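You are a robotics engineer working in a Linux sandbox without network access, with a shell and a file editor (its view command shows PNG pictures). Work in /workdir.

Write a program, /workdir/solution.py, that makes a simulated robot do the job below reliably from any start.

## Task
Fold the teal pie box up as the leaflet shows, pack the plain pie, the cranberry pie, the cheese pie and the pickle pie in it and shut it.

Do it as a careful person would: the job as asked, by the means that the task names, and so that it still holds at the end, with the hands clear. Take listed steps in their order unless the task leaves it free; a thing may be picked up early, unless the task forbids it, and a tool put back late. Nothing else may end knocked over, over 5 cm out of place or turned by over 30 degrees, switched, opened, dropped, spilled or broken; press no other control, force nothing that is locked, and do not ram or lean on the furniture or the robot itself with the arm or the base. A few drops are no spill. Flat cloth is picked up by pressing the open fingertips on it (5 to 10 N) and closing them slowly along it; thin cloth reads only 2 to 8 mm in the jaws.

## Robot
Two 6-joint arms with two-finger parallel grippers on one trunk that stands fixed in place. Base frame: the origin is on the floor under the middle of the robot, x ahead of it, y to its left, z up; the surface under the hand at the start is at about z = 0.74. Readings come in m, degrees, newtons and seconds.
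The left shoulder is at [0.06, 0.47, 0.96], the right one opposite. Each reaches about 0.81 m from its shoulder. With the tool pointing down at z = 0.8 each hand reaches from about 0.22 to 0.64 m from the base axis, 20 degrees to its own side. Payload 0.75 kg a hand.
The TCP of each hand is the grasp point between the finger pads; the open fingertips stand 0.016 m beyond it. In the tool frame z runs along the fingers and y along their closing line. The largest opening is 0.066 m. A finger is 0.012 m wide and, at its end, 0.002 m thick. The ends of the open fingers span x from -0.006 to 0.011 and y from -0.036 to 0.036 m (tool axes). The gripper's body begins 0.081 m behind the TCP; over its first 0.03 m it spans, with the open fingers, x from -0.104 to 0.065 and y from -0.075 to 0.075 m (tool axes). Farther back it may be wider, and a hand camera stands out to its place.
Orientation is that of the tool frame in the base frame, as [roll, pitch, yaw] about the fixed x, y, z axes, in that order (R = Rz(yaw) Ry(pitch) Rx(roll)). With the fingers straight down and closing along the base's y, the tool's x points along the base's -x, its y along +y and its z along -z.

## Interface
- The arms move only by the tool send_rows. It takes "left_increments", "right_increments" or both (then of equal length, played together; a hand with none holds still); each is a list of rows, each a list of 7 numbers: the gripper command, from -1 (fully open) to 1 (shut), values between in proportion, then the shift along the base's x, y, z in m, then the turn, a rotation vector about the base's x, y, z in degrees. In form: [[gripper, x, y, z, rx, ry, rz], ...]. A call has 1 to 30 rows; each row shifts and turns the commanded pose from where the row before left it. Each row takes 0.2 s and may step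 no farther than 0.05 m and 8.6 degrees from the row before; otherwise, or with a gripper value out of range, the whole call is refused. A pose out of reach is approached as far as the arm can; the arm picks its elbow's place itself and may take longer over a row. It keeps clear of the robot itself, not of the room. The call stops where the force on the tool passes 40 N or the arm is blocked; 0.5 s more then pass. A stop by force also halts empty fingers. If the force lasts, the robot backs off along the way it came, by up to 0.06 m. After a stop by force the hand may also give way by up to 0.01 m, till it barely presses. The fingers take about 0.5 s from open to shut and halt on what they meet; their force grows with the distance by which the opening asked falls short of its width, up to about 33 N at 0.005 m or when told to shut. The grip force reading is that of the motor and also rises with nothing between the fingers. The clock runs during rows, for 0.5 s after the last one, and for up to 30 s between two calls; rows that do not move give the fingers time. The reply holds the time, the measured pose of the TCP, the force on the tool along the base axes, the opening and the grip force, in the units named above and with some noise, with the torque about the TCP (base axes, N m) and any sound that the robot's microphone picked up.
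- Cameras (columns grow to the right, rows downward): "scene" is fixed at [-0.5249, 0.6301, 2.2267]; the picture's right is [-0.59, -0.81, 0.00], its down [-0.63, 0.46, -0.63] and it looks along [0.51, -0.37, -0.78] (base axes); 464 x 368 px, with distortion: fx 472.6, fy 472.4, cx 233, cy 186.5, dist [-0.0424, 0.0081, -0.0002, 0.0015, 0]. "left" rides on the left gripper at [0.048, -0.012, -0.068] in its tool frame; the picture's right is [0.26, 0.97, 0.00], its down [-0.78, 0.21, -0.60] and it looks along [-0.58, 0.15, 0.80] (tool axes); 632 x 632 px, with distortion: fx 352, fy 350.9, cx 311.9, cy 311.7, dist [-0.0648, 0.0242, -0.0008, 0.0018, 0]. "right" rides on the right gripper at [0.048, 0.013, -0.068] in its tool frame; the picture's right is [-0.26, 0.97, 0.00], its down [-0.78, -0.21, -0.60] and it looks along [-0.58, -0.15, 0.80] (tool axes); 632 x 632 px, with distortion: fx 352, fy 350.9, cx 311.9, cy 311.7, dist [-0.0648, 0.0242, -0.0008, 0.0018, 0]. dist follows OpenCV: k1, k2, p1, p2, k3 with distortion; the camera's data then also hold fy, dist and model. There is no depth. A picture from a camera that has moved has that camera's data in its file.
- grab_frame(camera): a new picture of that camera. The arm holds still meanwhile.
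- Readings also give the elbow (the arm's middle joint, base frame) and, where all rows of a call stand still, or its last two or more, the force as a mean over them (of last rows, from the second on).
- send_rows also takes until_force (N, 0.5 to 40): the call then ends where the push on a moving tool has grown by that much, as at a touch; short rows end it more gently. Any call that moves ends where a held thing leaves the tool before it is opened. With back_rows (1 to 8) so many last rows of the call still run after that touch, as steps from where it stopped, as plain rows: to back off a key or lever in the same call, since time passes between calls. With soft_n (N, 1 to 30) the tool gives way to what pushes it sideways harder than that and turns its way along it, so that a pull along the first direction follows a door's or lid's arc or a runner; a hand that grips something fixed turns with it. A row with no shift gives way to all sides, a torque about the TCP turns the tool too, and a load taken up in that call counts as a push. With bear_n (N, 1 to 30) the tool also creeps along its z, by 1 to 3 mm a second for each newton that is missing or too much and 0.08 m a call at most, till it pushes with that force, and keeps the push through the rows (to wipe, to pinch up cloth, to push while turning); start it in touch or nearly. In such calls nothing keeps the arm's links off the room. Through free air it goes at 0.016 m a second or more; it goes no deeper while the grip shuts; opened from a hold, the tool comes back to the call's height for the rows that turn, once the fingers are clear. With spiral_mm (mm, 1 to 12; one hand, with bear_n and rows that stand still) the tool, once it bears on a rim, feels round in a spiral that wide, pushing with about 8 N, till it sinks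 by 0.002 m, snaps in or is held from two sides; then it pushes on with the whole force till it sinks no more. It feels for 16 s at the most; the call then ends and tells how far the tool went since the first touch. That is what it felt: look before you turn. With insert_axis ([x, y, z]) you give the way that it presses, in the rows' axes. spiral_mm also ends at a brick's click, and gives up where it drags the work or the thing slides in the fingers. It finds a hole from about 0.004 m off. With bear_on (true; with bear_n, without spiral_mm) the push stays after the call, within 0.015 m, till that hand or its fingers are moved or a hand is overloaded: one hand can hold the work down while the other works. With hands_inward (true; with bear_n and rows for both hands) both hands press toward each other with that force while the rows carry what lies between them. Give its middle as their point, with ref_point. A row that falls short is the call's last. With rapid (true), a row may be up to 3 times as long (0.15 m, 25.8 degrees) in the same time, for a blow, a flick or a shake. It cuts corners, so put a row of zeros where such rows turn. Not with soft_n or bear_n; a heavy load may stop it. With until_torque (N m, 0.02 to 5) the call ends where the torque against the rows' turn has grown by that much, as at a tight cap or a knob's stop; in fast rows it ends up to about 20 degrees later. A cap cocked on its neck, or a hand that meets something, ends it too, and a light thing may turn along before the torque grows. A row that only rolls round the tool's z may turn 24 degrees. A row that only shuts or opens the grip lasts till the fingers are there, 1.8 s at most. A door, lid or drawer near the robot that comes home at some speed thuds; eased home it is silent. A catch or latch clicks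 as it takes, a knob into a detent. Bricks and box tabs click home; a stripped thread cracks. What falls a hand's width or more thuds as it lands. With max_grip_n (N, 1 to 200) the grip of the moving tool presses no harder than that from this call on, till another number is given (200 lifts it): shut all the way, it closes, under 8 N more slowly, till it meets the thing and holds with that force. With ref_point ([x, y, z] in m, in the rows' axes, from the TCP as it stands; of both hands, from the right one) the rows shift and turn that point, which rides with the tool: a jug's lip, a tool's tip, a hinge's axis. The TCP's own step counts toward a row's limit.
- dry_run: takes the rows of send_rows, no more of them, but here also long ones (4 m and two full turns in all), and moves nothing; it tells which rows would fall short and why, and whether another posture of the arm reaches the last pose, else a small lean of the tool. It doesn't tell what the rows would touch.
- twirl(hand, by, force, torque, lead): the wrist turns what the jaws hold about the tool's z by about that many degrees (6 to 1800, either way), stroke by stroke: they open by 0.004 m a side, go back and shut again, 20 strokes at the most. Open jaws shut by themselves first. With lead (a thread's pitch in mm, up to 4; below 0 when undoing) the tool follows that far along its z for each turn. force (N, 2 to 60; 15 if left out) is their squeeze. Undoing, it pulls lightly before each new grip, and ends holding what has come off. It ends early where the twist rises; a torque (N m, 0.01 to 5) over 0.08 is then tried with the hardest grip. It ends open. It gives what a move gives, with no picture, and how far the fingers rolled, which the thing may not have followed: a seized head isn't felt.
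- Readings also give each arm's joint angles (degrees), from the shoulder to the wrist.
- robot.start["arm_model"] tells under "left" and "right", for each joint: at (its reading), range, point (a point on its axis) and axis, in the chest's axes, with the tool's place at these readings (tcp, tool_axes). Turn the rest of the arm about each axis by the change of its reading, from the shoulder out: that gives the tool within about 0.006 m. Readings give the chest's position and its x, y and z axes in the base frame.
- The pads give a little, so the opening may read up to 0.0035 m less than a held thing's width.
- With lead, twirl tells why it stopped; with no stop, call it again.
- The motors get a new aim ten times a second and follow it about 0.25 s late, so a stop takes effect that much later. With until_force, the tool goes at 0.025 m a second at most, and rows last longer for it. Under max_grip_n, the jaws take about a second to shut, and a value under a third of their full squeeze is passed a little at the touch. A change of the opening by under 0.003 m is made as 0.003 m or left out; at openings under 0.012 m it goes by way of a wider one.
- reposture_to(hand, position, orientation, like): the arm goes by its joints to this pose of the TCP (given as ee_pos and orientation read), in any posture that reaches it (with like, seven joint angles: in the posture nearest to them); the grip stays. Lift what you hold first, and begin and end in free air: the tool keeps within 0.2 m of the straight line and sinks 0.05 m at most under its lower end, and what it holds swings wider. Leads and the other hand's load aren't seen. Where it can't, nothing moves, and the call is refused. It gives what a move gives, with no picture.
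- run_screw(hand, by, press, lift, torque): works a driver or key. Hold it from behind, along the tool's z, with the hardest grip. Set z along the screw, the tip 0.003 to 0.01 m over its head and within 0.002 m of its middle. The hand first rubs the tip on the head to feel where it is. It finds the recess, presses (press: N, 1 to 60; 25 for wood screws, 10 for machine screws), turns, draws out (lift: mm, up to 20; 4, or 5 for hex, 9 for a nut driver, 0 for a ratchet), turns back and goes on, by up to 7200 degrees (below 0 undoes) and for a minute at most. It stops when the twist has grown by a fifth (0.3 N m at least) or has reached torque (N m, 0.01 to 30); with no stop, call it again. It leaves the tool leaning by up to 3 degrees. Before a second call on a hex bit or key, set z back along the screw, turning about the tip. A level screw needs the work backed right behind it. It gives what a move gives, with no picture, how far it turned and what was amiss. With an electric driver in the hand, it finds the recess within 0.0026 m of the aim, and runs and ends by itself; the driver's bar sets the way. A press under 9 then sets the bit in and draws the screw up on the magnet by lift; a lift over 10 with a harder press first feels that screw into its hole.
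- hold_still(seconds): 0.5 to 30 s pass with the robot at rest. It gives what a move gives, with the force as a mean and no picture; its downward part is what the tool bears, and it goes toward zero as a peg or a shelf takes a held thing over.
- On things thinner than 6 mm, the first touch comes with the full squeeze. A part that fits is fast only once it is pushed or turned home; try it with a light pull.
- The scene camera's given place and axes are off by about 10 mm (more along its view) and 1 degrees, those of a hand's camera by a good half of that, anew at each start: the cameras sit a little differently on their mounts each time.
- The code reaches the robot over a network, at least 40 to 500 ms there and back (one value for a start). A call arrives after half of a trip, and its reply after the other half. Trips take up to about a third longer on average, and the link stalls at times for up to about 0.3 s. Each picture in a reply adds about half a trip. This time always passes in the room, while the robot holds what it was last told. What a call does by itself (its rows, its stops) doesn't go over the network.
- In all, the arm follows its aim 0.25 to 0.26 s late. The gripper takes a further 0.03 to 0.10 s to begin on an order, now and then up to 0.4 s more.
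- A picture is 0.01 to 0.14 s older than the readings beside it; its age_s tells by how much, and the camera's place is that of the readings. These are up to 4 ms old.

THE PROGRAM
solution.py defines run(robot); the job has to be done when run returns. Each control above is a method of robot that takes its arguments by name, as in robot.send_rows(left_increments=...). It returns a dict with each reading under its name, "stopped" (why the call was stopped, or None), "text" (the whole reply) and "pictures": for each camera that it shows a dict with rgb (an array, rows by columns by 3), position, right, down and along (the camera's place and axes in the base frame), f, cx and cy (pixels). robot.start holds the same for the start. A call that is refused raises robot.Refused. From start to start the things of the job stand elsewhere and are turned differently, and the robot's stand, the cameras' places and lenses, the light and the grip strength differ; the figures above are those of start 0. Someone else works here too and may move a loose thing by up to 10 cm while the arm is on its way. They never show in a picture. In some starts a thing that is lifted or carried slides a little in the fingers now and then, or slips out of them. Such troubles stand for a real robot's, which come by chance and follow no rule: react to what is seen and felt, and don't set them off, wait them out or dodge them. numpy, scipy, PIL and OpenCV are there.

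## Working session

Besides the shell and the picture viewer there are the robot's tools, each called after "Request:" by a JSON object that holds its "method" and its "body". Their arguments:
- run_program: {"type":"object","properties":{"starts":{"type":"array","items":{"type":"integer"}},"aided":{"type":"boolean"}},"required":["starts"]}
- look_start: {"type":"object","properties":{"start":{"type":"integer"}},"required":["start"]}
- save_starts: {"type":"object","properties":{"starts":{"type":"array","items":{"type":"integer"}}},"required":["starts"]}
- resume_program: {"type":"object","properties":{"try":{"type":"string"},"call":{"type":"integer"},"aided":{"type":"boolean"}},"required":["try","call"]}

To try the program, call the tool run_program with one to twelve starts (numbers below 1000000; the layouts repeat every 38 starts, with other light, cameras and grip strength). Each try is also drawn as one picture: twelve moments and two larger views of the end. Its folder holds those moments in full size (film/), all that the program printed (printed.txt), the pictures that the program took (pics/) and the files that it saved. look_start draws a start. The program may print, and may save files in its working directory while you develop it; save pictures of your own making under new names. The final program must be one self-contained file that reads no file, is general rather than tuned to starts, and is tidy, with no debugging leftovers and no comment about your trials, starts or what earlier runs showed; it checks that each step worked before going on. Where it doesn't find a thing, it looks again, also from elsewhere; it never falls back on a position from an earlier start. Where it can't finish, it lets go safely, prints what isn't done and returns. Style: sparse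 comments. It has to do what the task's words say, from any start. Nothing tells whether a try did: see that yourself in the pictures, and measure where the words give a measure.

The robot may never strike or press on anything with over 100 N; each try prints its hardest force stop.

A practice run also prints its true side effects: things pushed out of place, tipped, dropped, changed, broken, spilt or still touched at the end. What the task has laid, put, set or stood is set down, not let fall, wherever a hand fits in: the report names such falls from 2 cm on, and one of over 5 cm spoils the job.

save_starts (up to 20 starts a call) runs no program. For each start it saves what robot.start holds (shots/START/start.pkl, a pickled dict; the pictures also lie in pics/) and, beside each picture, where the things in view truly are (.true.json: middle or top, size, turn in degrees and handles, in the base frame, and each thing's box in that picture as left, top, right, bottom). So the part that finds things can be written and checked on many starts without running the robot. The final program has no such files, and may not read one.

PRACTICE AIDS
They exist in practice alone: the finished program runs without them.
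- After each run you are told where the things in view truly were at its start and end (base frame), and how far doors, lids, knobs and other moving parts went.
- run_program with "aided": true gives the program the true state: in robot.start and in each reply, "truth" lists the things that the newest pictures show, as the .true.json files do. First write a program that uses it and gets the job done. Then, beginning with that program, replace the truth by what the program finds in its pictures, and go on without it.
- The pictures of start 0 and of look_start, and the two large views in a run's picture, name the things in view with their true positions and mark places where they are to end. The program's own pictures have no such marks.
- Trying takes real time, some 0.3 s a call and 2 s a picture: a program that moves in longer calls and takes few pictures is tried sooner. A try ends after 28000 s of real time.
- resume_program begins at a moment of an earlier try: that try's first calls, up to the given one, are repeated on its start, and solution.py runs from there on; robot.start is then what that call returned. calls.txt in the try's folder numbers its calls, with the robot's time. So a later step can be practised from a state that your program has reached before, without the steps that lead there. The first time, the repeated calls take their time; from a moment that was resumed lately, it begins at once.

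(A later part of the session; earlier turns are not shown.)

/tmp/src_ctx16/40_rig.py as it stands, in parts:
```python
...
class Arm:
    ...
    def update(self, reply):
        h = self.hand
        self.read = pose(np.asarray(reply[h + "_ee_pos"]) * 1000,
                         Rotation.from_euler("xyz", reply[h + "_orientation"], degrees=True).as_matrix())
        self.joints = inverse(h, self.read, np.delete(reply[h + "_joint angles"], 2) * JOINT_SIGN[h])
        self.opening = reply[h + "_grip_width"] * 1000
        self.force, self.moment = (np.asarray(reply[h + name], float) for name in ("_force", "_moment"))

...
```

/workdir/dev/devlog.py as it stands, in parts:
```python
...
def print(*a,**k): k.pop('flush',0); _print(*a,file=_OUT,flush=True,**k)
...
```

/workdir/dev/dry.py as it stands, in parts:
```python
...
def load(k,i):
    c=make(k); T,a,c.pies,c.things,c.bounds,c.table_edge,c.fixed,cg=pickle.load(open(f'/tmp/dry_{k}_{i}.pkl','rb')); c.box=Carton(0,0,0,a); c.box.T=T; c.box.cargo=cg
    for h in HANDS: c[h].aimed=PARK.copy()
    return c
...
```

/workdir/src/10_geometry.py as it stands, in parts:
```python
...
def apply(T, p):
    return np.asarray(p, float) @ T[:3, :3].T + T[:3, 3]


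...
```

```bash
cd /workdir && cat src/60_stroke.py
```

```text
# ---------------------------------------------------------------- planning strokes

# The tool's pose, its opening, the force it gives, the carton's shape and the way in which the pushed panel goes.
Stop = namedtuple("Stop", "T opening push box way", defaults=[Z])
Plan = namedtuple("Plan", "cost hand finger stops hold")  # stops(box) gives the stroke; hold is the other hand's pose on the box
Course = namedtuple("Course", "hand stops joints told cost")
HOLDS = np.array([rot(Z * spin) @ rot(Y * tilt) @ aim(-Z, X) for spin in range(0, 360, 15) for tilt in range(-36, 37, 9)])
HOLD_FORCE, HOLD_READING, DRAG_FORCE, ARMS_APART = 22.0, 30.0, 12.0, 20.0


def standing(R, opening, finger, p):
    """The tool's pose with the lowest corner of a finger (or, for 0, the point between the two) at p."""
    points = finger_points(opening, (finger,) if finger else (-1, 1)) @ R.T
    t = R @ (fingertip(opening, finger) - X * TIP_WIDTH / 2 * np.clip(5 * R[2, 0], -1, 1))
    return pose(p - vec(t[0], t[1], points[:, 2].min()), R)


def touching(box, name, u, v, R, opening, finger, gap=0.0):
    """The tool's pose with a fingertip over the point (u, v) of a panel, so that the finger just meets its outer face."""
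    F = box.frames()[name]
    T = pose(apply(F, vec(u, v, 0)) - R @ fingertip(opening, finger), R)
    P = apply(inv(F) @ T, finger_points(opening, (finger,) if finger else (-1, 1), FINE_HULL))
    lines = EDGE_LINES[NAMES.index(name)]
    over = (P[:, :2] @ lines[:, :2].T + lines[:, 2] < 0.3).all(1)
    return pose(-F[:3, 2] * (P[over, 2].max(initial=0) + CARD / 2 + gap)) @ T


def shifted(T, d):
    return pose(d) @ T


def grasp_at(p, along, flip):
    """The tool's pose in the flat blank, closing across the card with its fingertips at p; finger flip is on the inner face."""
    return pose(p, np.stack([np.cross(flip * Z, along), flip * Z, along], 1)) @ pose(-fingertip(0))


def backed(stop, distance):
    return stop._replace(T=stop.T @ pose(-Z * distance))


def on_the_way(box, target, density=1):
    count = density * (4 + int(np.linalg.norm(rotvec(target @ inv(box.T))) / 12))
    return [box.moved(blend(box.T, target, t)) for t in np.linspace(0, 1, count)]


def drag_stops(box, target, hold):
    """The open fingertips, pressed on the flat blank, drag it to a place."""
    way, force = on_the_way(box, target), DRAG_FORCE * (0.3 * unit((target - box.T)[:3, 3]) - Z)

    def stop(shape, height, push=NO_FORCE):
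        return Stop(shifted(shape.T @ hold, Z * height), MAX_OPEN, push, shape)

    return [stop(box, 45), stop(box, 0), stop(box, 0, -Z * DRAG_FORCE)] + [stop(shape, 0, force) for shape in way] + \
        [stop(way[-1], height) for height in (0, 12, 45)]


def side_grasps(stops, s, places, *more):
    """Strokes (cost, finger, stops) in which the fingers take a standing side from above."""
    def stroke(v, lean, flip):
        grasp = grasp_at(vec(s * 107, v, 0), rot(Z * lean) @ X * -s, flip)

        def stop(shape, opening, height=0.0, push=NO_FORCE):
            return Stop(shifted(shape.frames()["side" + SIGN[s]] @ grasp, Z * height), opening, push, shape)

        def whole(box):
            held = stops(stop, box, s, *more)
            return [stop(box, 26, 45), stop(box, 26), stop(box, 0), *held, stop(held[-1].box, 26), stop(held[-1].box, 26, 45)]

        return whole

    return [(abs(v - places[0]) / 150 + (lean / 70) ** 2, 0, stroke(v, lean, flip)) for v in places for lean in range(-48, 49, 12) for flip in (-1, 1)]


def shove_stops(stop, box, _, target):
    """The carton is set down in another pose."""
    way = on_the_way(box, target)
    return [stop(shape, 0, 3) for shape in way] + [stop(way[-1], 0)]


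def tip_stops(stop, box, s):
    """The carton is tipped up on its other side, then set down and borne on."""
    down = box.bent({"side" + SIGN[s]: 92})
    return [stop(box.moved(box.T @ about(-s * 100 * X, -s * 10 * Y)), 0), stop(down, 0), stop(down, 0, push=-10 * Z), stop(down, 0)]


def counter(push):
    """What the holding hand gives while the other one pushes."""
    return -Z * HOLD_FORCE - 0.5 * push * [1, 1, 0]


def arms_gap(hand, Q, mate, others):
    """The least gap between two arms that go through lists of joint angles in step."""
    (P, radius), (O, _) = body(hand, Q, MAX_OPEN), body(mate, others, MAX_OPEN)
    return (np.linalg.norm(P[:, COARSE, None] - O[:, None, COARSE], axis=-1) - radius[COARSE, None] - radius[COARSE]).min()


class Planner(Watcher):
    """Chooses how the hands stand for a stroke, and plays it."""

    def __init__(self, robot):
        super().__init__(robot)
        self.holding, self.in_vain, self.last_way, self.balked = {}, [], None, False

    def reachable(self, hand, points, cost, opening=0.0, finger=0, orientations=ORIENTATIONS):
        """(cost, orientation) for those tool orientations with which a fingertip gets to all the points."""
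        R = orientations[np.isfinite(cost)]
        T = poses(np.array(points)[:, None] - R @ fingertip(opening, finger), R)
        room = ease(inverses(hand, T) - self[hand].errors[:6]).min(0)
        bulk = np.einsum("...ij,kj->...ki", T[..., :3, :3], BALL_CENTRE[ON_HAND]) + T[..., None, :3, 3]
        free = gap_to_blocks(bulk, BALL_RADIUS[ON_HAND], self.fixtures).min((0, 2)) > 5
        cost = cost[np.isfinite(cost)] + 6 / np.maximum(room, 1)
        return [(k, r) for k, r, ok in zip(cost, R, free & (room > 2)) if ok]

    def joints_along(self, hand, stops):
        Q = inverses(hand, np.array([s.T for s in stops]))
        smooth = np.abs(np.diff(Q, axis=0)).max(initial=0) < 90
        return Q if smooth and ease(Q - self[hand].error_at(Q[len(Q) // 2])).min() > 2 else None

    def room_along(self, hand, Q, stops, touched):
        """The least gap, beyond what is needed, between the arm and all that it is not to touch on its way."""
        least, n = np.inf, len(BALLS) - 2
        for q, stop in zip(Q, stops):
            P, radius = body(hand, q, stop.opening)
            P, radius = P[0, 2:], radius[2:]
            least = min(least, gap_to_blocks(P, radius, self.fixtures).min() - 7, (P[:n, 2] - radius[:n]).min() - TABLE - 6,
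                        gap_to_blocks(P[:n], radius[:n], panel_blocks(stop.box)).min() - 5,
                        gap_to_blocks(P[n:], 0, panel_blocks(stop.box, touched)).min() - 3,
                        P[P[:, 2] < TABLE + 1.5, 0].min(initial=np.inf) - self.table_edge)
            if least < 0:
                break
        return least

    def hold_options(self, hand, spots, target=None):
        """Ways to press the carton on the table with both open fingertips, best first, as (cost, pose in the box frame)."""
        options = []
        for k, spot in spots:
            points = [self.box.at(*spot, CARD), self.box.at(*spot, 50)] + ([] if target is None else [apply(target, vec(*spot, CARD))])
            options += [(c, inv(self.box.T) @ standing(R, MAX_OPEN, 0, points[0]))
                        for c, R in self.reachable(hand, points, k + 0.3 * (1 + HOLDS[:, 2, 2]), MAX_OPEN, 0, HOLDS)]
        options.sort(key=lambda o: o[0])
        now = self.holding.get(hand)
        if now is not None:
            options[:0] = [(k / 2, now) for k, spot in spots if np.linalg.norm(apply(now, fingertip(0))[:2] - spot) < 8][:1]
        return options

    def course(self, hand, stops, touched, finger=0):
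        """The true joint angles and the commands along a stroke, with a cost for how tight it is; None if it does not fit."""
        Q = self.joints_along(hand, stops)
        room = -1 if Q is None else self.room_along(hand, Q, stops, touched)
        head = room >= 0 and min(headroom(s.box) for s in stops) - min(headroom(self.box) - 16, 0)
        if room < 0 or head < 0:
            return None
        told = self[hand].commands(Q, [s.push for s in stops], finger)
        if gap_to_self(hand, told, max(s.opening for s in stops)).min() < 7 or ease(told).min() < 0:
            return None
        twist = max(abs(np.cross(s.T[:3, 3] - SHOULDER[hand], s.push)[2]) for s in stops) / 1000 / STIFFNESS[0] / MOST_STRAIN
        return Course(hand, stops, Q, told, 2 / (room + 2) + 4 / max(ease(Q).min(), 2) + 3 * max(twist - 0.85, 0) + max(16 - head, 0) / 12)

    def fitting(self, hand, options, touched, tries):
        """Of the strokes (cost, finger, stops), best first, those that fit and differ from each other, each with its course."""
        tried = []
        for cost, finger, make in sorted(options, key=lambda o: o[0])[:8 * tries]:
            if len(tried) >= tries:
                return
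            stops = make(self.box)
            T = stops[len(stops) // 2].T
            if all(np.abs((T - other)[:3] / [0.2, 0.2, 0.2, 20]).max() >= 1 for other in tried):
                course = self.course(hand, stops, touched, finger)
                if course:
                    tried.append(T)
                    again = sum((hand, finger) == way[:2] and np.linalg.norm(rotvec(stops[0].T @ way[2])) < 20 for way in self.in_vain)
                    yield Plan(cost + course.cost + 0.7 * again, hand, finger, make, None), course

    def holder_for(self, course, holds):
        """The first of the holds (costs, poses, joints, bodies) that keeps clear of the working arm and of the raised panels."""
        mate, stops = self[self.other(course.hand)], course.stops
        P, radius = body(course.hand, course.joints, MAX_OPEN)
        few = np.linspace(0, len(P) - 1, 4).astype(int)
        raised = list({T.round(1).tobytes(): (T, half) for s in stops for T, half in panel_blocks(s.box, s.box.lying())}.values())
        costs, poses_, joints, bodies = holds
        index = np.flatnonzero(gap_between(bodies[:, BULKY], radius[BULKY], P[few][:, BULKY].reshape(-1, 3),
                                           np.tile(radius[BULKY], 4)).min(1) > ARMS_APART)
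        for chunk in np.array_split(index, len(index) // 25 + 1):
            chunk = chunk[gap_between(bodies[chunk][:, COARSE], radius[COARSE], P[:, COARSE].reshape(-1, 3),
                                      np.tile(radius[COARSE], len(P))).min(1, initial=np.inf) > ARMS_APART]
            for i in chunk[gap_to_blocks(bodies[chunk], radius, raised).min(1, initial=np.inf) > 8][:4]:
                told = mate.commands(joints[[i] * len(stops[::2])], [counter(s.push) for s in stops[::2]])
                if gap_to_self(mate.hand, told, MAX_OPEN).min() > 7 and ease(told).min() > 0 and \
                        arms_gap(course.hand, course.told[::2], mate.hand, told) > 2:
                    return costs[i], poses_[i]
        return np.inf, None

    def holds(self, hand, spots):
        """The ways to hold the carton that keep clear of the room, as arrays of costs, poses, joints and bodies."""
        found, n = self.hold_options(hand, spots), len(BALLS)
        costs, poses_ = np.array([k for k, _ in found]), [T for _, T in found]
        joints = inverses(hand, self.box.T @ np.array(poses_).reshape(-1, 4, 4)) if found else np.zeros((0, 6))
        bodies, radius = body(hand, joints, MAX_OPEN)
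        fits = np.flatnonzero((gap_to_blocks(bodies[:, 2:], radius[2:], self.fixtures).min(1) > 8) &
                              ((bodies[:, :n, 2] - radius[:n]).min(1) > TABLE + 8))
        return costs[fits], [poses_[i] for i in fits], joints[fits], bodies[fits]

    def choose(self, hand, options, touched, spots=None, tries=14, beat=np.inf):
        """The best of the strokes (cost, finger, stops) that fits, with a place for the other hand to hold the carton."""
        holds, best = None, None
        for plan, course in self.fitting(hand, [o for o in options if o[0] < beat], touched, tries):
            if plan.cost - course.cost >= beat + 0.7 * len(self.in_vain):
                break
            if spots and plan.cost < beat:
                holds = holds or self.holds(self.other(hand), spots)
                extra, hold = self.holder_for(course, holds)
                plan = plan._replace(cost=plan.cost + extra, hold=hold)
            if plan.cost < beat:
                best, beat = plan, plan.cost
        return best

    def apart(self, one, other):
        """Whether the arms keep clear of each other wherever in their strokes they are."""
        P, Q = (inverses(plan.hand, np.array([stop.T for stop in plan.stops(self.box)[::2]])) for plan in (one, other))
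        return arms_gap(one.hand, np.repeat(P, len(Q), 0), other.hand, np.tile(Q, (len(P), 1))) > ARMS_APART

    def best_of(self, groups):
        """The best plan over groups of (hand, options, touched, spots); None if there is none."""
        best = None
        for group in sorted((g for g in groups if g[1]), key=lambda g: min(o[0] for o in g[1])):
            best = self.choose(*group, beat=best.cost if best else np.inf) or best
        return best

    def let_go(self, hand):
        if self.holding.pop(hand, None) is not None:
            self.posted.discard(hand)
            self.move(hand, [self[hand].T, shifted(self[hand].T, Z * 12), shifted(self[hand].T, Z * 45)], step=8)

    def arrange(self, goals):
        """Brings one or both hands to (pose, opening) through free air, getting the other arm out of the way if need be."""
        joints = {h: self[h].joints_for(T) for h, (T, _) in goals.items()}
        order = list(goals)
        if len(order) == 2 and self.clearance(order[0], joints[order[0]], blocks=[])[0] < 25:
            order.reverse()
        for hand in order:
            mate = self.other(hand)
            if mate not in self.posted and self.clearance(hand, joints[hand], blocks=[], table=False)[0] < 4:
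                self.park(mate)
            self.go(hand, joints[hand], goals[hand][1], margin=20)
            self.posted.add(hand)

    def press_down(self, hand, hold):
        T = self.box.T @ hold
        self[hand].finger = 0
        self.move(hand, [shifted(T, Z * 8), T, (T, -Z * HOLD_FORCE)], step=6)
        self[hand].brace(HOLD_READING)
        self.holding[hand] = hold

    def take_up(self, plan):
        """Sets the holding hand down and brings the working hand to the start of its stroke."""
        hand, mate, first = plan.hand, self.other(plan.hand), plan.stops(self.box)[0]
        self.let_go(hand)
        if plan.hold is None or plan.hold is not self.holding.get(mate):
            self.let_go(mate)
        if plan.hold is not None and mate not in self.holding:
            self.arrange({mate: (shifted(self.box.T @ plan.hold, Z * 45), MAX_OPEN), hand: (first.T, first.opening)})
            self.observe(mate)
            self.press_down(mate, plan.hold)
        else:
            self.arrange({hand: (first.T, first.opening)})
        self[hand].finger, self.last_way = plan.finger, (hand, plan.finger, inv(first.T))

    def begin(self, plan):
        """Gets ready for a stroke, looks where the carton is and returns the stops."""
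        self.take_up(plan)
        self.observe(plan.hand)
        return plan.stops(self.box)

    def stroke(self, hand, stops, step=5.0, turn=3.0, **options):
        """Plays the stops, while a holding hand pushes back."""
        track, start = [], None
        for stop in stops:
            track += self.track(hand, [(stop.T, stop.push)], stop.opening, step, turn, start)
            start = track[-1]
        tracks, mate = {hand: track}, self[self.other(hand)]
        if mate.hand in self.holding:
            tracks[mate.hand] = [(mate.aimed, mate.grip, counter(push)) for _, _, push in track]
        self.play(tracks, **options)
        if mate.hand in self.holding:
            if np.linalg.norm(mate.lag) > 14:
                raise Astray("the holding hand slipped")
            if np.linalg.norm(mate.force) > 35:
                mate.brace(mate.force[2] - 3)

    def duet(self, stops, step=5.0, turn=3.0):
        """Plays equally long lists of stops on both hands in step."""
        tracks = {hand: [] for hand in stops}
        for both in zip(*stops.values()):
            parts = [self.track(hand, [(stop.T, stop.push)], stop.opening, step, turn, track[-1] if track else None)
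                     for (hand, track), stop in zip(tracks.items(), both)]
            count = max(map(len, parts))
            for track, part in zip(tracks.values(), parts):
                track += [part[(k * len(part)) // count] for k in range(count)]
        self.play(tracks)

    def drive(self, hand, stops, step=4.0, follow=False):
        """Pushes through the stops, aiming farther or less far as the finger lags or leads. False if it slipped off."""
        arm, extra, deeper = self[hand], 0.0, 0.0
        for stop in stops:
            across = unit(stop.push - (stop.push @ stop.way) * stop.way) * follow
            self.stroke(hand, [stop._replace(T=shifted(stop.T, extra * stop.way + deeper * across))], step=step)
            lag = arm.lag - extra * stop.way
            if lag @ stop.way < -22 or np.linalg.norm(lag) > 26:
                return False
            give = stop.way @ arm.compliance @ stop.way
            extra = np.clip(extra + 0.7 * lag @ stop.way, -give * max(stop.push @ stop.way, 0), min(7 * give + 4, 24))
            deeper = np.clip(deeper - 0.8 * lag @ across, -4, 10)
        return True

    def pause(self, seconds):
        for part in np.diff(np.r_[np.arange(0, seconds, 30), seconds]):
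            self.take(self.robot.hold_still(seconds=max(float(part), 0.5)))

    def back_off(self, hand, near=12.0):
        """If the hand is near anything, it lets go and draws back along the fingers, or more steeply where it has to."""
        arm, self.posted = self[hand], set(self.holding)
        if hand in self.holding:
            self.let_go(hand)
        elif self.clearance(hand, arm.joints, arm.opening, panel_blocks(self.box))[0] < near:
            opening = min(arm.opening + 18, MAX_OPEN) if arm.opening > arm.grip + 1 else arm.grip
            ends = [shifted(arm.T, unit(up * Z - arm.T[:3, 2]) * length) for length in (50, 30) for up in (0, 0.6, 3)]
            Q = np.array([arm.joints_for(T, arm.joints) for T in ends])
            room = np.minimum(self.clearance(hand, Q, opening, self.fixtures), [3 * joint_margin(q) for q in Q])
            self.stroke(hand, [Stop(T, opening, NO_FORCE, None) for T in [arm.T] * 3 + [ends[np.minimum(room, 6).argmax()]]])

    def play_plan(self, plan, peak=0, seconds=0):
        """Plays a stroke, waiting for the fingers where they open or shut, and holds the stop with the index peak."""
        stops = self.begin(plan)
        for part in (stops[:peak + 1], stops[peak + 1:]):
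            batch = []
            for stop in part:
                if abs(stop.opening - (batch[-1].opening if batch else self[plan.hand].grip)) > 18:
                    self.stroke(plan.hand, batch + [stop] * 3, step=6, turn=4)
                    batch = []
                else:
                    batch.append(stop)
            if batch:
                self.stroke(plan.hand, batch, step=6, turn=4)
            self.pause(seconds)
            seconds = 0
        self.box = stops[-1].box
        return plan.hand

    def upright_sides(self):
        return [s for s in SIGN if self.box.angles["side" + SIGN[s]] > 70]

    def leeway(self, box):
        """How far a carton lies within each bound: off the other things, on the table and, where it stands up, off the platform."""
        P = box.outline()
        gaps = [gap_to_blocks(P, 12, [thing]).min() for thing in self.bounds + [pie_block(top) for top in self.pies.values()]]
        return vec(*gaps, min(box.T[0, 3], P[:, 0].mean() + 20) - self.table_edge - 50, min(headroom(box) - 18, 100))

    def free_slide(self, box, target):
        if self.leeway(box.moved(target)).min() < 0:
            return False
        least = np.minimum(self.leeway(box) - 2, -5)
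        return all((self.leeway(shape) >= least).all() for shape in on_the_way(box, target, 3)[1:-1])

    def places(self, spots):
        """Poses to which the carton can be brought, those nearest to one of the spots (x, y, yaw) first."""
        here, scale = vec(*self.box.T[:2, 3], self.box.yaw), vec(35, 55, 10)
        if cos(here[2]) < 0:
            spots = [(x, -y, 180 - yaw) for x, y, yaw in spots]
        shift = self.random.uniform(-0.5, 0.5, 2) if self.balked else np.zeros(2)
        yaws = 8 * (np.arange(-4, 5) + shift[0]) + 180 * (cos(here[2]) < 0) if self.upright_sides() else here[2:]
        grid = lattice(np.arange(280, 501, 5.0), 20 * (np.arange(-10, 14) + shift[1]), yaws)

        def apart(a, b):
            return np.linalg.norm(np.c_[(a - b)[:, :2], wrap((a - b)[:, 2])] / scale, axis=1)

        tried = here[None]
        for place in grid[np.argsort(np.min([apart(grid, spot) for spot in spots], 0) + 0.1 * apart(grid, here))]:
            if apart(tried, place).min() > 0.75 and self.free_slide(self.box, Carton(*place).T):
                tried = np.vstack([tried, place])
                yield self.box.moved(Carton(*place).T)

    def plan_slide(self, target):
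        """A plan to bring the carton to a pose: by a side if one is up, else by dragging it."""
        if self.upright_sides():
            return self.best_of([(hand, side_grasps(shove_stops, s, (30, 0, -30, 55), target), ["side" + SIGN[s]], None, 9)
                                 for s in self.upright_sides() for hand in HANDS])
        spots = [(abs(x) / 150 + abs(y - 45) / 150, vec(x, y)) for x in (-30, 0, 30) for y in (45, 0, 80, -45)]
        return self.best_of([(hand, [(k, 0, lambda box, hold=hold: drag_stops(box, target, hold)) for k, hold in self.hold_options(hand, spots, target)],
                              self.box.lying(), None, 8) for hand in HANDS])

    def slide_box(self, target):
        """Brings the carton to a pose. False if neither hand can."""
        plan = self.plan_slide(target)
        if plan:
            for hand in HANDS:
                self.let_go(hand)
            self.park(self.other(plan.hand))
            self.inspect(self.play_plan(plan), {})
        return plan is not None

    def ways_round(self):
        """Lists of poses by way of which the carton can be turned, where it has room, till its lid points to the left."""
        start = self.box.yaw % 360
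        ways = product((0, 360), (0, -40, 40), lattice(np.arange(300, 481, 15.0), np.arange(60, 341, 20.0)))
        for end, pivot, spot in sorted(ways, key=lambda way: np.linalg.norm(way[2] - (385, 150)) + abs(way[1])):
            legs = [Carton(*spot, yaw).T @ pose(-Y * pivot) for yaw in np.linspace(start, end, 2 + int(abs(end - start) / 70))]
            if all(self.leeway(self.box.moved(T)).min() >= 6 for T in legs[1:]) and \
                    all(self.free_slide(self.box.moved(A), B) for A, B in zip([self.box.T] + legs, legs)):
                yield legs

    def turn_round(self):
        """Turns a carton that lies the other way round, if it can be done; the arms get at it better then."""
        here = self.box
        for legs in islice(self.ways_round(), 12 * (cos(here.yaw) < 0.7)):
            for T in legs:
                if not self.plan_slide(T):
                    self.box = here
                    break
                self.box = here.moved(T)
            else:
                self.box = here
                return all(map(self.slide_box, legs))

    def situate(self, planner, spots, good):
        """A plan for a stroke. Where the best one costs more than good, the carton is first brought to a better place."""
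        plan = planner()
        for slack in (0.35, 0.8, np.inf):
            if plan and plan.cost < good + slack:
                break
            here, better, bar = self.box, [], plan.cost - 0.35 if plan else np.inf
            for count, self.box in enumerate(list(islice(self.places(spots), 40))):
                trial = planner()
                if trial and trial.cost < bar:
                    better, bar = [self.box.T] + better, trial.cost
                if min(bar, plan.cost if plan else np.inf) < good + 0.08 * count:
                    break
            self.box = here
            if not any(map(self.slide_box, better)):
                break
            plan = planner()
        self.balked = plan is None
        if self.balked:
            raise Astray("no way to reach the carton")
        return plan
```

```bash
cd /workdir && cat dev/calls.py; cat dev/lib.py; cat src/40_rig.py
```

```text
"""calls.py RUN START FROM TO : tips in the believed box frame, goal-tip lag and force"""
exec(open('/workdir/dev/lib.py').read())
np.set_printoptions(precision=0,suppress=True)
d=f'/workdir/runs/{int(sys.argv[1]):03d}_start{sys.argv[2]}'; a,b=int(sys.argv[3]),int(sys.argv[4]); hands=sys.argv[5:] or HANDS
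f=open(d+'/log.pkl','rb'); I=lambda v:' '.join(f'{x:.0f}' for x in v)
while True:
    try: e=pickle.load(f)
    except EOFError: break
    if e['n']>b: break
    if e['n']<a or 'left_ee_pos' not in e['reply']: continue
    st=pickle.loads(e['note']['state']); B=inv(st['box'][0]); out=[]
    for h in hands:
        A=Arm(h,e['reply']); j=A.joints,A.opening,A.force; A.__dict__.update(st['arms'][h]); A.joints,A.opening,A.force=j
        if np.abs(A.aimed-PARK).max()>1: out.append(f"{h[0]} tip {I(apply(B,A.tip(A.finger)))} o{A.opening:.0f} xz{A.T[2,0]*100:.0f},{A.T[2,1]*100:.0f} lag {I(B[:3,:3]@A.lag)} push {I(B[:3,:3]@A.push)} F {I(B[:3,:3]@A.force)}")
    print(e["n"]," | ".join(out),(e["reply"]["stopped"] or "")[:60])
import glob as _g, pickle, json, sys, os
for _f in sorted(_g.glob('/workdir/src/*.py')): exec(compile(open(_f).read(),_f,'exec'))
np.set_printoptions(precision=2,suppress=True,linewidth=170)
def lastrun(k=-1): return sorted(_g.glob('/workdir/runs/*'),key=lambda s:int(os.path.basename(s).split('_')[0]))[k]
def rundir(n): return _g.glob(f'/workdir/runs/{int(n):03d}_*')[0]
def loadlog(d):
    out=[]
    with open(d+'/log.pkl','rb') as f:
        while True:
            try: out.append(pickle.load(f))
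            except EOFError: break
    for e in out:
        for c in e['reply'].get('pictures',{}).values():
            if c['rgb'].ndim==1: c['rgb']=cv2.imdecode(c['rgb'],1)
    return out
def truth_of(s):
    T={}
    for cam in ['left','scene','right']:
        for t in json.load(open(f'/workdir/shots/{s}/pics/000_{cam}.true.json'))['things']: T[t['name']]=t
    return T
def rd(r,h): return pose(np.array(r[h+'_ee_pos'])*1000,Rotation.from_euler('xyz',r[h+'_orientation'],degrees=True).as_matrix())
def draw(view,carton,T=None,tag=''):
    T=view.T if T is None else T
    im=view.rgb[...,::-1].copy(); P,u,n,o,free=visible_edges(view,T,np.array(list(carton.frames().values())))
    for a,f in zip(u,free): cv2.circle(im,tuple(np.round(a*8).astype(int)),8,(0,0,255) if f else (0,255,255),-1,cv2.LINE_AA,3)
    im[view.hidden>0]=im[view.hidden>0]*0.7+[50,0,0]
    cv2.putText(im,str(tag),(5,im.shape[0]-10),0,0.8,(0,255,255),2)
    return im
def montage(ims,cols,w,name='m'):
    ims=[cv2.resize(i,(w,int(w*i.shape[0]/i.shape[1])),interpolation=cv2.INTER_AREA if w<i.shape[1] else cv2.INTER_CUBIC) for i in ims]
    H=max(i.shape[0] for i in ims); ims=[np.pad(i,((0,H-i.shape[0]),(0,0),(0,0))) for i in ims]
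    while len(ims)%cols: ims.append(np.zeros_like(ims[0]))
    cv2.imwrite(f'/workdir/view/{name}.png',np.vstack([np.hstack(ims[i:i+cols]) for i in range(0,len(ims),cols)]))
TP=np.load('/workdir/dev/truepose.npy')*[1000,1000,180/np.pi]
TNAME={'side-':'left side','side+':'right side','fear-':'left front ear','fear+':'right front ear','bear-':'left back ear','bear+':'right back ear','front':'front wall','ridge':'wall top','inner':'inner wall','back':'back wall','lid':'lid','wing-':'left lid wing','wing+':'right lid wing','flap':'lid flap'}
def views_of(run,which=None):
    """(n, camera, view with the model's pose, truth dict so far, note)"""
    last,truth=None,{}
    for e in loadlog(rundir(run) if not isinstance(run,str) else run):
        r=e['reply']
        for t in r.get('truth',[]) or []: truth[t['name'].replace('teal pie box ','')]=dict(t,n=e['n'])
        if 'left_ee_pos' in r: last=r
        if e['name']=='grab_frame' and (which is None or e['n'] in which):
            h=e['kw']['camera']; v=View(r['pictures'][h])
            if h in HANDS: A=Arm(h,last); A.errors=e['note'][h]['errors']; v.T=A.T@e['note'][h]['mount']; v.arm=A
            for g in HANDS:
                A=Arm(g,last); A.errors=e['note'][g]['errors']; A.cover(v,g==h)
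            yield e['n'],h,v,dict(truth),e['note']
def tang(truth): return {k:truth[n]['now'] for k,n in TNAME.items() if n in truth}
# ---------------------------------------------------------------- the arms

FRICTION, LOAD_FRICTION = vec(0.15, 0.21, 0.26, 0.2, 0.17, 0.18), vec(0, 0.08, 0.065, 0, 0, 0)
SAG = vec(0, 0.146, 0.143, 0.6, 0.4, 0)
STIFFNESS = vec(1.05, 6.0, 4.5, 0.8, 1.4, 0.4)  # N m a degree
READ_GIVE, READ_SAG = vec(0.74, 0.21, 0.2, 0.8, 0.31, 3.9), vec(0, 0.11, 0.12, 0.47, 0.22, 0)  # degrees a N m of the readings
MOST_STRAIN = 6.4
NO_FORCE, FULL_FORCE = np.zeros(3), 200.0
ROUND = np.array([(cos(a), sin(a), 0) for a in range(0, 360, 30)])
MASSES = ((1, vec(20, 0, 200), 0.8), (2, vec(0, 0, 120), 0.4), (3, vec(0, 0, 60), 0.4), (4, vec(0, 0, 50), 0.2),
          (5, vec(-10, 0, -10), 0.6))
ARM_SD = np.r_[1.0, 1.0, 1.0, 3.0, 2.2, 3.0, 0.12, 0.2, 0.4, 0.4]


def gravity_torque(hand, q):
    """What the arm's weight puts on joints 2 to 5, in N m."""
    frames = chain(hand, q)
    torque = np.zeros(6)
    for link, centre, mass in MASSES:
        p = apply(frames[link], centre)
        for j in range(1, link + 1):
            r, axis = p - frames[j][:3, 3], frames[j][:3, :3] @ JOINT_AXES[j]
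            torque[j] += mass * 9.81e-3 * (r[0] * axis[1] - r[1] * axis[0])
    return torque[1:5]


def lead(hand, q, lean, strain=0.0):
    """How far the command has to be ahead of the joints, given the way (-1 to 1) each one last moved and their strain."""
    load = np.r_[0, gravity_torque(hand, q), 0]
    return lean * (FRICTION + LOAD_FRICTION * np.abs(load - strain * STIFFNESS)) - SAG * load + strain


def joint_error(errors, torque):
    return errors[:6] + np.r_[0, errors[6:] * torque, 0]


def strain_of(hand, q, point, push):
    """How far the joints yield when a point of the tool gives a push, or as much of it as the first joint can bear."""
    lever = forward(hand, q)[:3, :3] @ point
    strain = jacobian(hand, q).T @ np.r_[push, np.cross(lever, push)] / 1000 / STIFFNESS
    return strain / max(abs(strain[0]) / MOST_STRAIN, 1)


def fingertip(opening, finger=0):
    """The end of a finger's pad (finger 1 or -1) or the point midway between the two (0), in the tool frame."""
    return vec(TIP_X, finger * opening / 2, TIP_Z)


class Arm:
    """One arm: its readings, its command and what is known of its errors. Poses are true ones unless called read."""

    def __init__(self, hand, reply):
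        self.hand = hand
        self.errors, self.mount, self.finger, self.braced = np.zeros(10), NOMINAL_MOUNT[hand], 0, False
        self.update(reply)
        self.aimed, self.lean, self.strain, self.grip, self.push = self.joints, np.zeros(6), np.zeros(6), MAX_OPEN, NO_FORCE
        self.command = self.joints + 0.75 * lead(hand, self.joints, 0)

    def update(self, reply):
        h = self.hand
        self.read = pose(np.asarray(reply[h + "_ee_pos"]) * 1000,
                         Rotation.from_euler("xyz", reply[h + "_orientation"], degrees=True).as_matrix())
        self.joints = inverse(h, self.read, np.delete(reply[h + "_joint angles"], 2) * JOINT_SIGN[h])
        self.opening = reply[h + "_grip_width"] * 1000
        self.force, self.moment = (np.asarray(reply[h + name], float) for name in ("_force", "_moment"))

    @property
    def felt(self):
        """The joints' command, as far as the readings of force and torque tell it."""
        torque = jacobian(self.hand, self.joints).T @ np.r_[self.force / 1000, self.moment]
        return self.joints - READ_GIVE * torque - READ_SAG * np.r_[0, gravity_torque(self.hand, self.joints), 0]

    def error_at(self, q):
        return joint_error(self.errors, gravity_torque(self.hand, q))

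    def pose_at(self, q):
        return forward(self.hand, q + self.error_at(q))

    def joints_for(self, T, near=None):
        q = inverse(self.hand, T, near)
        return q - self.error_at(q)

    @property
    def T(self):
        return self.pose_at(self.joints)

    @property
    def goal(self):
        return self.pose_at(self.aimed)

    def tip(self, finger=0):
        return apply(self.T, fingertip(self.opening, finger))

    @property
    def lag(self):
        """How far the working fingertip is short of where it was sent."""
        return apply(self.goal - self.T, fingertip(self.grip, self.finger))

    def cover(self, view, own):
        """Marks what this arm hides in a picture."""
        for finger in (-1, 1):
            view.hide(apply(self.T, finger_points(self.opening, (finger,))), 5 if own else 9)
        if not own:
            centres, radii = body(self.hand, self.joints + self.error_at(self.joints), self.opening)
            for centre, radius in zip(centres[0, :len(BALLS)], radii):
                view.hide(centre + (radius + 4) * ROUND @ view.T[:3, :3].T, 3)

    @property
    def compliance(self):
        """The matrix of how many mm the fingertip yields for each newton."""
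        strains = np.array([strain_of(self.hand, self.joints, fingertip(self.grip, self.finger), way) for way in (X, Y, Z)])
        return 1000 * np.radians(strains * STIFFNESS @ strains.T)

    def row(self, q, grip, push):
        """The next row towards joint angles q, leading each joint by its friction, its sag and the push it is to give."""
        strain = strain_of(self.hand, q, fingertip(grip, self.finger), push)
        self.braced = self.braced and q is self.aimed
        if not self.braced:
            self.lean = np.clip(self.lean + (q - self.aimed + 0.25 * (strain - self.strain)) / 0.06, -1, 1)
        wanted = self.command + strain - self.strain if self.braced else q + lead(self.hand, q, self.lean, strain)
        way = np.linspace(wanted, self.command, 5)
        gaps = gap_to_self(self.hand, way, grip)
        self.command = way[np.argmax(gaps >= min(gaps[-1], 6.8))]
        self.aimed, self.grip, self.push, self.strain = q, grip, push, strain + self.command - wanted
        A, B = forward(self.hand, way[-1]), forward(self.hand, self.command)
        return [float(v) for v in (np.clip(1 - 2 * grip / MAX_OPEN, -1, 1), *(B[:3, 3] - A[:3, 3]) / 1000,
                                   *rotvec(B[:3, :3] @ A[:3, :3].T))]

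    def brace(self, reading):
        """While the tool stands on something: from the next row on it bears down with a given force reading."""
        self.braced = True
        self.strain = self.strain - strain_of(self.hand, self.aimed, fingertip(self.grip), Z * np.clip(self.force[2] - reading, -9, 9))

    def commands(self, Q, pushes, finger=0):
        """What the joints will be told for true joint angles at which the tool gives pushes."""
        point, bias = fingertip(40, finger), lead(self.hand, Q[len(Q) // 2], 0) - self.error_at(Q[len(Q) // 2])
        slack = 1 + LOAD_FRICTION * STIFFNESS
        return np.array([q + bias + (slack * strain_of(self.hand, q, point, push) if push.any() else 0) for q, push in zip(Q, pushes)])

    def recount(self):
        """In free air: takes what is believed of the command from where the joints came to rest."""
        self.aimed, self.push, self.strain, self.braced = self.joints, NO_FORCE, np.zeros(6), False
        self.command = self.joints + lead(self.hand, self.joints, self.lean)


class Rig:
    """Both arms and the cameras."""

    def __init__(self, robot):
        self.robot = robot
        self.arms = {h: Arm(h, robot.start) for h in HANDS}
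        self.heard, self.last_views = "", {}

    def __getitem__(self, hand):
        return self.arms[hand]

    def take(self, reply):
        for arm in self.arms.values():
            arm.update(reply)
        self.heard += " ".join(line for line in reply["text"].splitlines() if "sound" in line or "heard" in line)
        if reply["stopped"]:
            for arm in self.arms.values():
                arm.lean = np.zeros(6)
                arm.recount()
        return reply["stopped"]

    def play(self, tracks, carrying=False, **options):
        """Plays lists of (joint angles, opening, push), one item a row, on one or both arms."""
        for hand, arm in self.arms.items():
            if hand not in tracks and arm.lean.any() and not arm.push.any():
                arm.lean = np.zeros(6)
                tracks = tracks | {hand: [(arm.aimed, arm.grip, NO_FORCE)]}
        count = max(map(len, tracks.values()))
        tracks = {h: t + t[-1:] * (count - len(t)) for h, t in tracks.items()}
        done = 0
        while done < count:
            rows, items, commands = {h + "_increments": [] for h in tracks}, [], {h: [self[h].command] for h in tracks}
            while done < count and len(items) < 28:
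                steps = [vec(*self[h].row(*t[done])) for h, t in tracks.items()]
                parts = min(int(max(max(np.linalg.norm(r[1:4]) / 0.04, np.linalg.norm(r[4:]) / 8) for r in steps)) + 1, 3)
                for h, r in zip(tracks, steps):
                    rows[h + "_increments"] += [np.r_[r[0], r[1:] / parts].tolist()] * parts
                    commands[h] += list(np.linspace(commands[h][-1], self[h].command, parts + 1)[1:])
                items, done = items + [done] * parts, done + 1
            reply = self.robot.send_rows(**rows, **options)
            stopped, short = self.take(reply), re.search(r"(\w+) hand out of reach.*?row (\d+).*", reply["text"])
            if not stopped:
                told = {h: commands[h][int(short[2]) - (h == short[1]) if short else -1] for h in tracks}
                lost = [h for h in tracks if np.linalg.norm((forward(h, told[h]) - forward(h, self[h].felt))[:3, 3]) > 42]
                if short or lost:
                    for h in tracks:
                        self[h].recount()
                        self[h].command = self[h].felt if lost else told[h]
                    raise Astray(short[0] if short else f"the {lost[0]} arm is not doing as it was told")
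            if stopped and (carrying or "left the tool" not in stopped):
                raise Astray(stopped)
            row = re.search(r"row (\d+)", stopped or "")
            if row:
                done = items[min(max(int(row[1]) - 1, 1), len(items) - 1)] + (len(set(items)) == 1)

    def track(self, hand, stops, grip=None, step=6.0, turn=3.0, start=None):
        """Rows along straight lines through the stops, each a pose or a pose and a push (N)."""
        arm = self[hand]
        grip = arm.grip if grip is None else grip
        q, _, F = start or (arm.aimed, grip, arm.push)
        A, track = arm.pose_at(q) @ pose(Z * TIP_Z), []
        for stop in stops:
            B, G = stop if isinstance(stop, tuple) else (stop, NO_FORCE)
            B = B @ pose(Z * TIP_Z)
            count = int(np.ceil(max(np.linalg.norm((B - A)[:3, 3]) / step, np.linalg.norm(rotvec(B @ inv(A))) / turn,
                                    np.linalg.norm(G - F) / 5, 1e-3)))
            for t in np.arange(1, count + 1) / count:
                q = arm.joints_for(blend(A, B, t) @ pose(-Z * TIP_Z), q)
                track.append((q, grip, F + (G - F) * t))
            A, F = B, G
        return track

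    def swing(self, hand, stations, grip=None, step=4.0):
        """Rows along straight lines in joint space."""
        arm = self[hand]
        grip = arm.grip if grip is None else grip
        a, track = arm.aimed, []
        for b in stations:
            far = np.linalg.norm(forward(hand, b)[:3, 3] - forward(hand, a)[:3, 3])
            turn = np.linalg.norm(rotvec(forward(hand, b) @ inv(forward(hand, a))))
            count = int(np.ceil(max(np.abs((b - a) * [1.3, 1.3, 1, 0.7, 0.8, 0.7]).max(), far / 7, turn * 0.7, 1e-3) / step))
            track += [(a + (b - a) * k / count, grip, NO_FORCE) for k in range(1, count + 1)]
            a = b
        before = track[-2][0] if len(track) > 1 else arm.aimed
        return track[:-1] + [(before + (a - before) * t, grip, NO_FORCE) for t in (0.6, 0.9, 1)]

    def move(self, hand, poses, grip=None, step=6.0, turn=3.0, **options):
        self.play({hand: self.track(hand, poses, grip, step, turn)}, **options)

    def grip(self, hand, opening, rows=2, **options):
        self.play({hand: [(self[hand].aimed, opening, self[hand].push)] * rows}, **options)

    def look(self, camera):
        view = View(self.robot.grab_frame(camera=camera)["pictures"][camera])
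        if camera in HANDS:
            view.T = self[camera].T @ self[camera].mount
        for arm in self.arms.values():
            arm.cover(view, arm.hand == camera)
        self.last_views[camera] = view
        return view


def solve_arms(sightings, mounts, carton):
    """Joint errors, camera mounts and the blank's place that best explain the sightings (hand, joints, pose, covariance)."""
    floor = np.diag(vec(0.4, 0.4, 0.4, 0.07, 0.07, 0.07) ** 2)
    torques = [gravity_torque(h, q) for h, q, _, _ in sightings]
    roots = [np.linalg.cholesky(np.linalg.inv(cov + floor)).T for _, _, _, cov in sightings]

    def parts(x):
        arms = {h: (x[16 * i:16 * i + 10], x[16 * i + 10:16 * i + 16]) for i, h in enumerate(HANDS)}
        return arms, pose(carton.T[:3, 3] + [x[32], x[33], 0], rot(Z * x[34]) @ carton.T[:3, :3])

    def misses(x):
        arms, B = parts(x)
        out = []
        for (h, q, relative, _), torque, root in zip(sightings, torques, roots):
            seen, told = B @ relative, forward(h, q + joint_error(arms[h][0], torque)) @ mounted(h, arms[h][1])
            out.append(root @ np.r_[seen[:3, 3] - told[:3, 3], rotvec(seen[:3, :3] @ told[:3, :3].T)])
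        priors = [np.r_[arms[h][0] / ARM_SD, np.linalg.cholesky(mounts[h][1]).T @ (arms[h][1] - mounts[h][0])] for h in HANDS]
        return np.concatenate(out + priors + [x[32:] / 100])

    x = np.r_[np.zeros(10), mounts["left"][0], np.zeros(10), mounts["right"][0], 0, 0, 0]
    n = 6 * len(sightings)
    for attempt in range(6):
        r = misses(x)
        J = np.stack([(misses(x + 1e-3 * e) - r) / 1e-3 for e in np.eye(len(x))], 1)
        w = np.ones(len(r))
        if attempt > 1:
            w[:n] = np.repeat(1 / (1 + (r[:n].reshape(-1, 6) ** 2).sum(1) / 30), 6)
        x -= np.linalg.solve(J.T @ (J * w[:, None]), J.T @ (w * r))
    arms, B = parts(x)
    return arms, Carton(B[0, 3], B[1, 3], atan(B[1, 0], B[0, 0])), np.linalg.norm(misses(x)[:n].reshape(-1, 6), axis=1)
```

```bash
cd /workdir && cat > dev/shuts.py <<'EOF'
"""shuts.py RUN... : per step of the shut: rear Fz, rear upper tip z, front Fz, front tip y"""
exec(open('/workdir/dev/lib.py').read())
import re
for d in [d for r in sys.argv[1:] for d in sorted(_g.glob(f'/workdir/runs/{int(r):03d}_*'))]:
    if not os.path.exists(d+'/log.pkl'): continue
    E=[];f=open(d+'/log.pkl','rb')
    while True:
        try: e=pickle.load(f)
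        except EOFError: break
        e['reply'].pop('pictures',0); E.append(e)
    txt=open(d+'/dev.txt').read(); m=re.search(r'(\d+) == the lid is not shut',txt)
    if not m: continue
    holds=[i for i,e in enumerate(E) if e['name']=='hold_still' and e['n']>int(m[1])]
    for i in holds:
        S=[e for e in E[:i] if e['name']=='send_rows'][-14:]; rows=[]
        for e in S:
            st=pickle.loads(e['note']['state']); B=inv(st['box'][0]); A={}
            for h in HANDS:
                a=Arm(h,e['reply']); j=a.joints,a.opening,a.force; a.__dict__.update(st['arms'][h]); a.joints,a.opening,a.force=j; A[h]=a
            r,fr=sorted(A.values(),key=lambda a:-a.opening)
            up=max((apply(B,r.tip(s)) for s in(1,-1)),key=lambda p:p[2])
            rows.append((r.force[2],up[2],fr.force[2],apply(B,fr.tip())[1],apply(B,fr.tip())[2],min(apply(B,r.tip(s))[2] for s in(1,-1)),apply(B,r.tip(r.finger))[1]))
        R=np.array(rows)[4:]; I=lambda v:' '.join(f'{x:3.0f}' for x in v)
        print(os.path.basename(d)[-3:],'rF',I(R[:8,0]),'|up',I(R[:9,1]),'|fF',I(R[3:7,2]),'|fy',I(R[2:7,3]),'|fz',I(R[3:6,4]),'|ry',I(R[4:6,6]))
EOF
python3 dev/shuts.py 81 82 84
```

```text
118 rF  10  12  15  19  15  18   5   2 |up  71  71  70  69  61  59  48  48  47 |fF  -8  -4 -10  -3 |fy -78 -80 -80 -83 -90 |fz  53  54  53 |ry  86  86
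121 rF   4   9  14   8  14  17   5   2 |up  70  70  70  62  61  59  48  47  47 |fF  -7  -8  -5  -4 |fy -79 -78 -80 -82 -89 |fz  55  54  53 |ry  87  88
122 rF   6   9  14  21  16  16   5   2 |up  71  71  70  70  58  58  48  47  47 |fF -10  -3  -4  -3 |fy -79 -81 -81 -83 -90 |fz  53  55  55 |ry  88  87
134 rF   7  11  15  22  15  17   5   2 |up  71  71  71  71  65  58  47  47  47 |fF -10  -8 -11  -4 |fy -80 -82 -82 -85 -91 |fz  54  54  53 |ry  84  85
136 rF   2   2  12  13  12  13   4   4 |up  71  71  70  65  59  57  49  48  47 |fF -10  -3  -3  -3 |fy -79 -81 -81 -84 -89 |fz  51  56  55 |ry  89  90
139 rF  12  14  17   8  12  14   5   3 |up  71  71  71  62  58  57  49  47  47 |fF  -7  -2  -3  -3 |fy -80 -81 -82 -85 -90 |fz  55  55  54 |ry  88  87
140 rF  10  12  14  20  24  20   5   4 |up  71  70  70  70  70  62  48  46  46 |fF -11 -13 -11  -3 |fy -79 -81 -83 -85 -94 |fz  53  54  54 |ry  83  81
142 rF  15  15  17   8  13  14   4   2 |up  70  71  70  60  59  58  50  48  48 |fF  -7  -2  -9  -3 |fy -80 -79 -81 -83 -89 |fz  56  55  54 |ry  90  89
144 rF  10   9  13  13  15  18   4   3 |up  71  72  70  65  60  58  48  47  46 |fF  -8 -10 -10  -3 |fy -79 -79 -80 -83 -90 |fz  55  55  54 |ry  89  89
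145 rF  14  12  16  14  16  17   5   1 |up  72  72  71  67  62  58  46  46  46 |fF  -7  -5  -9  -3 |fy -77 -78 -79 -84 -87 |fz  54  55  54 |ry  86  87
147 rF  12  14  15  13  14  17   6   1 |up  70  71  71  64  61  58  47  47  47 |fF  -9  -8 -11  -3 |fy -79 -78 -80 -84 -90 |fz  55  55  54 |ry  86  87
153 rF  15  15  20  14  18  18   9   4 |up  72  73  71  62  60  58  47  47  47 |fF  -3 -10  -5  -4 |fy -81 -81 -83 -87 -89 |fz  56  55  53 |ry  87  88
155 rF   5  10  15  19  23  19   5   8 |up  71  71  71  71  71  63  49  46  47 |fF  -8 -11 -10  -4 |fy -77 -79 -80 -82 -94 |fz  55  55  53 |ry  81  81
156 rF  11  13  14  16  16  18   5   3 |up  71  71  70  67  60  59  48  47  47 |fF  -7 -10 -10  -3 |fy -78 -79 -80 -82 -89 |fz  54  54  54 |ry  87  87
159 rF  10   8  12  13  12  16   4   4 |up  71  71  70  65  58  57  49  47  47 |fF  -8  -3  -4  -4 |fy -79 -80 -80 -82 -87 |fz  54  54  54 |ry  90  90
160 rF   9   8  14  12  12  14   4   1 |up  71  71  70  65  58  57  47  47  47 |fF  -9  -4  -2  -3 |fy -80 -81 -82 -84 -88 |fz  54  55  55 |ry  88  87
174 rF   8   9  16  10  13  16   5   0 |up  72  72  71  63  59  58  47  47  47 |fF  -6  -2 -10  -4 |fy -80 -81 -82 -84 -90 |fz  54  54  53 |ry  88  88
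176 rF  12  12  18  24  14  14   4  -1 |up  71  71  70  69  57  55  48  47  47 |fF -11  -9  -3  -4 |fy -81 -83 -81 -84 -87 |fz  53  54  54 |ry  87  88
177 rF   2   8  13  13  13  14   4   2 |up  71  70  70  66  59  57  48  47  46 |fF  -7  -3  -3  -3 |fy -79 -81 -80 -84 -89 |fz  53  53  53 |ry  87  88
212 rF   2   1  13  14  14  13   4   4 |up  71  71  70  65  59  56  49  48  47 |fF -10  -3  -3  -3 |fy -78 -80 -79 -83 -86 |fz  51  55  55 |ry  90  90
214 rF  12  12  16  14  18  20   5   0 |up  70  70  69  65  61  58  48  47  47 |fF  -8  -9 -10  -4 |fy -78 -78 -79 -84 -89 |fz  54  54  52 |ry  89  89
316 rF  12  13  17  11  17  20   7   1 |up  71  71  71  63  62  60  47  47  47 |fF  -7  -9  -6  -4 |fy -80 -79 -80 -84 -90 |fz  55  54  52 |ry  87  87
322 rF  11  14  17  16  17  18   6   2 |up  70  71  71  69  60  58  46  47  47 |fF  -8  -3  -4  -3 |fy -79 -80 -79 -82 -88 |fz  55  56  55 |ry  86  87
```

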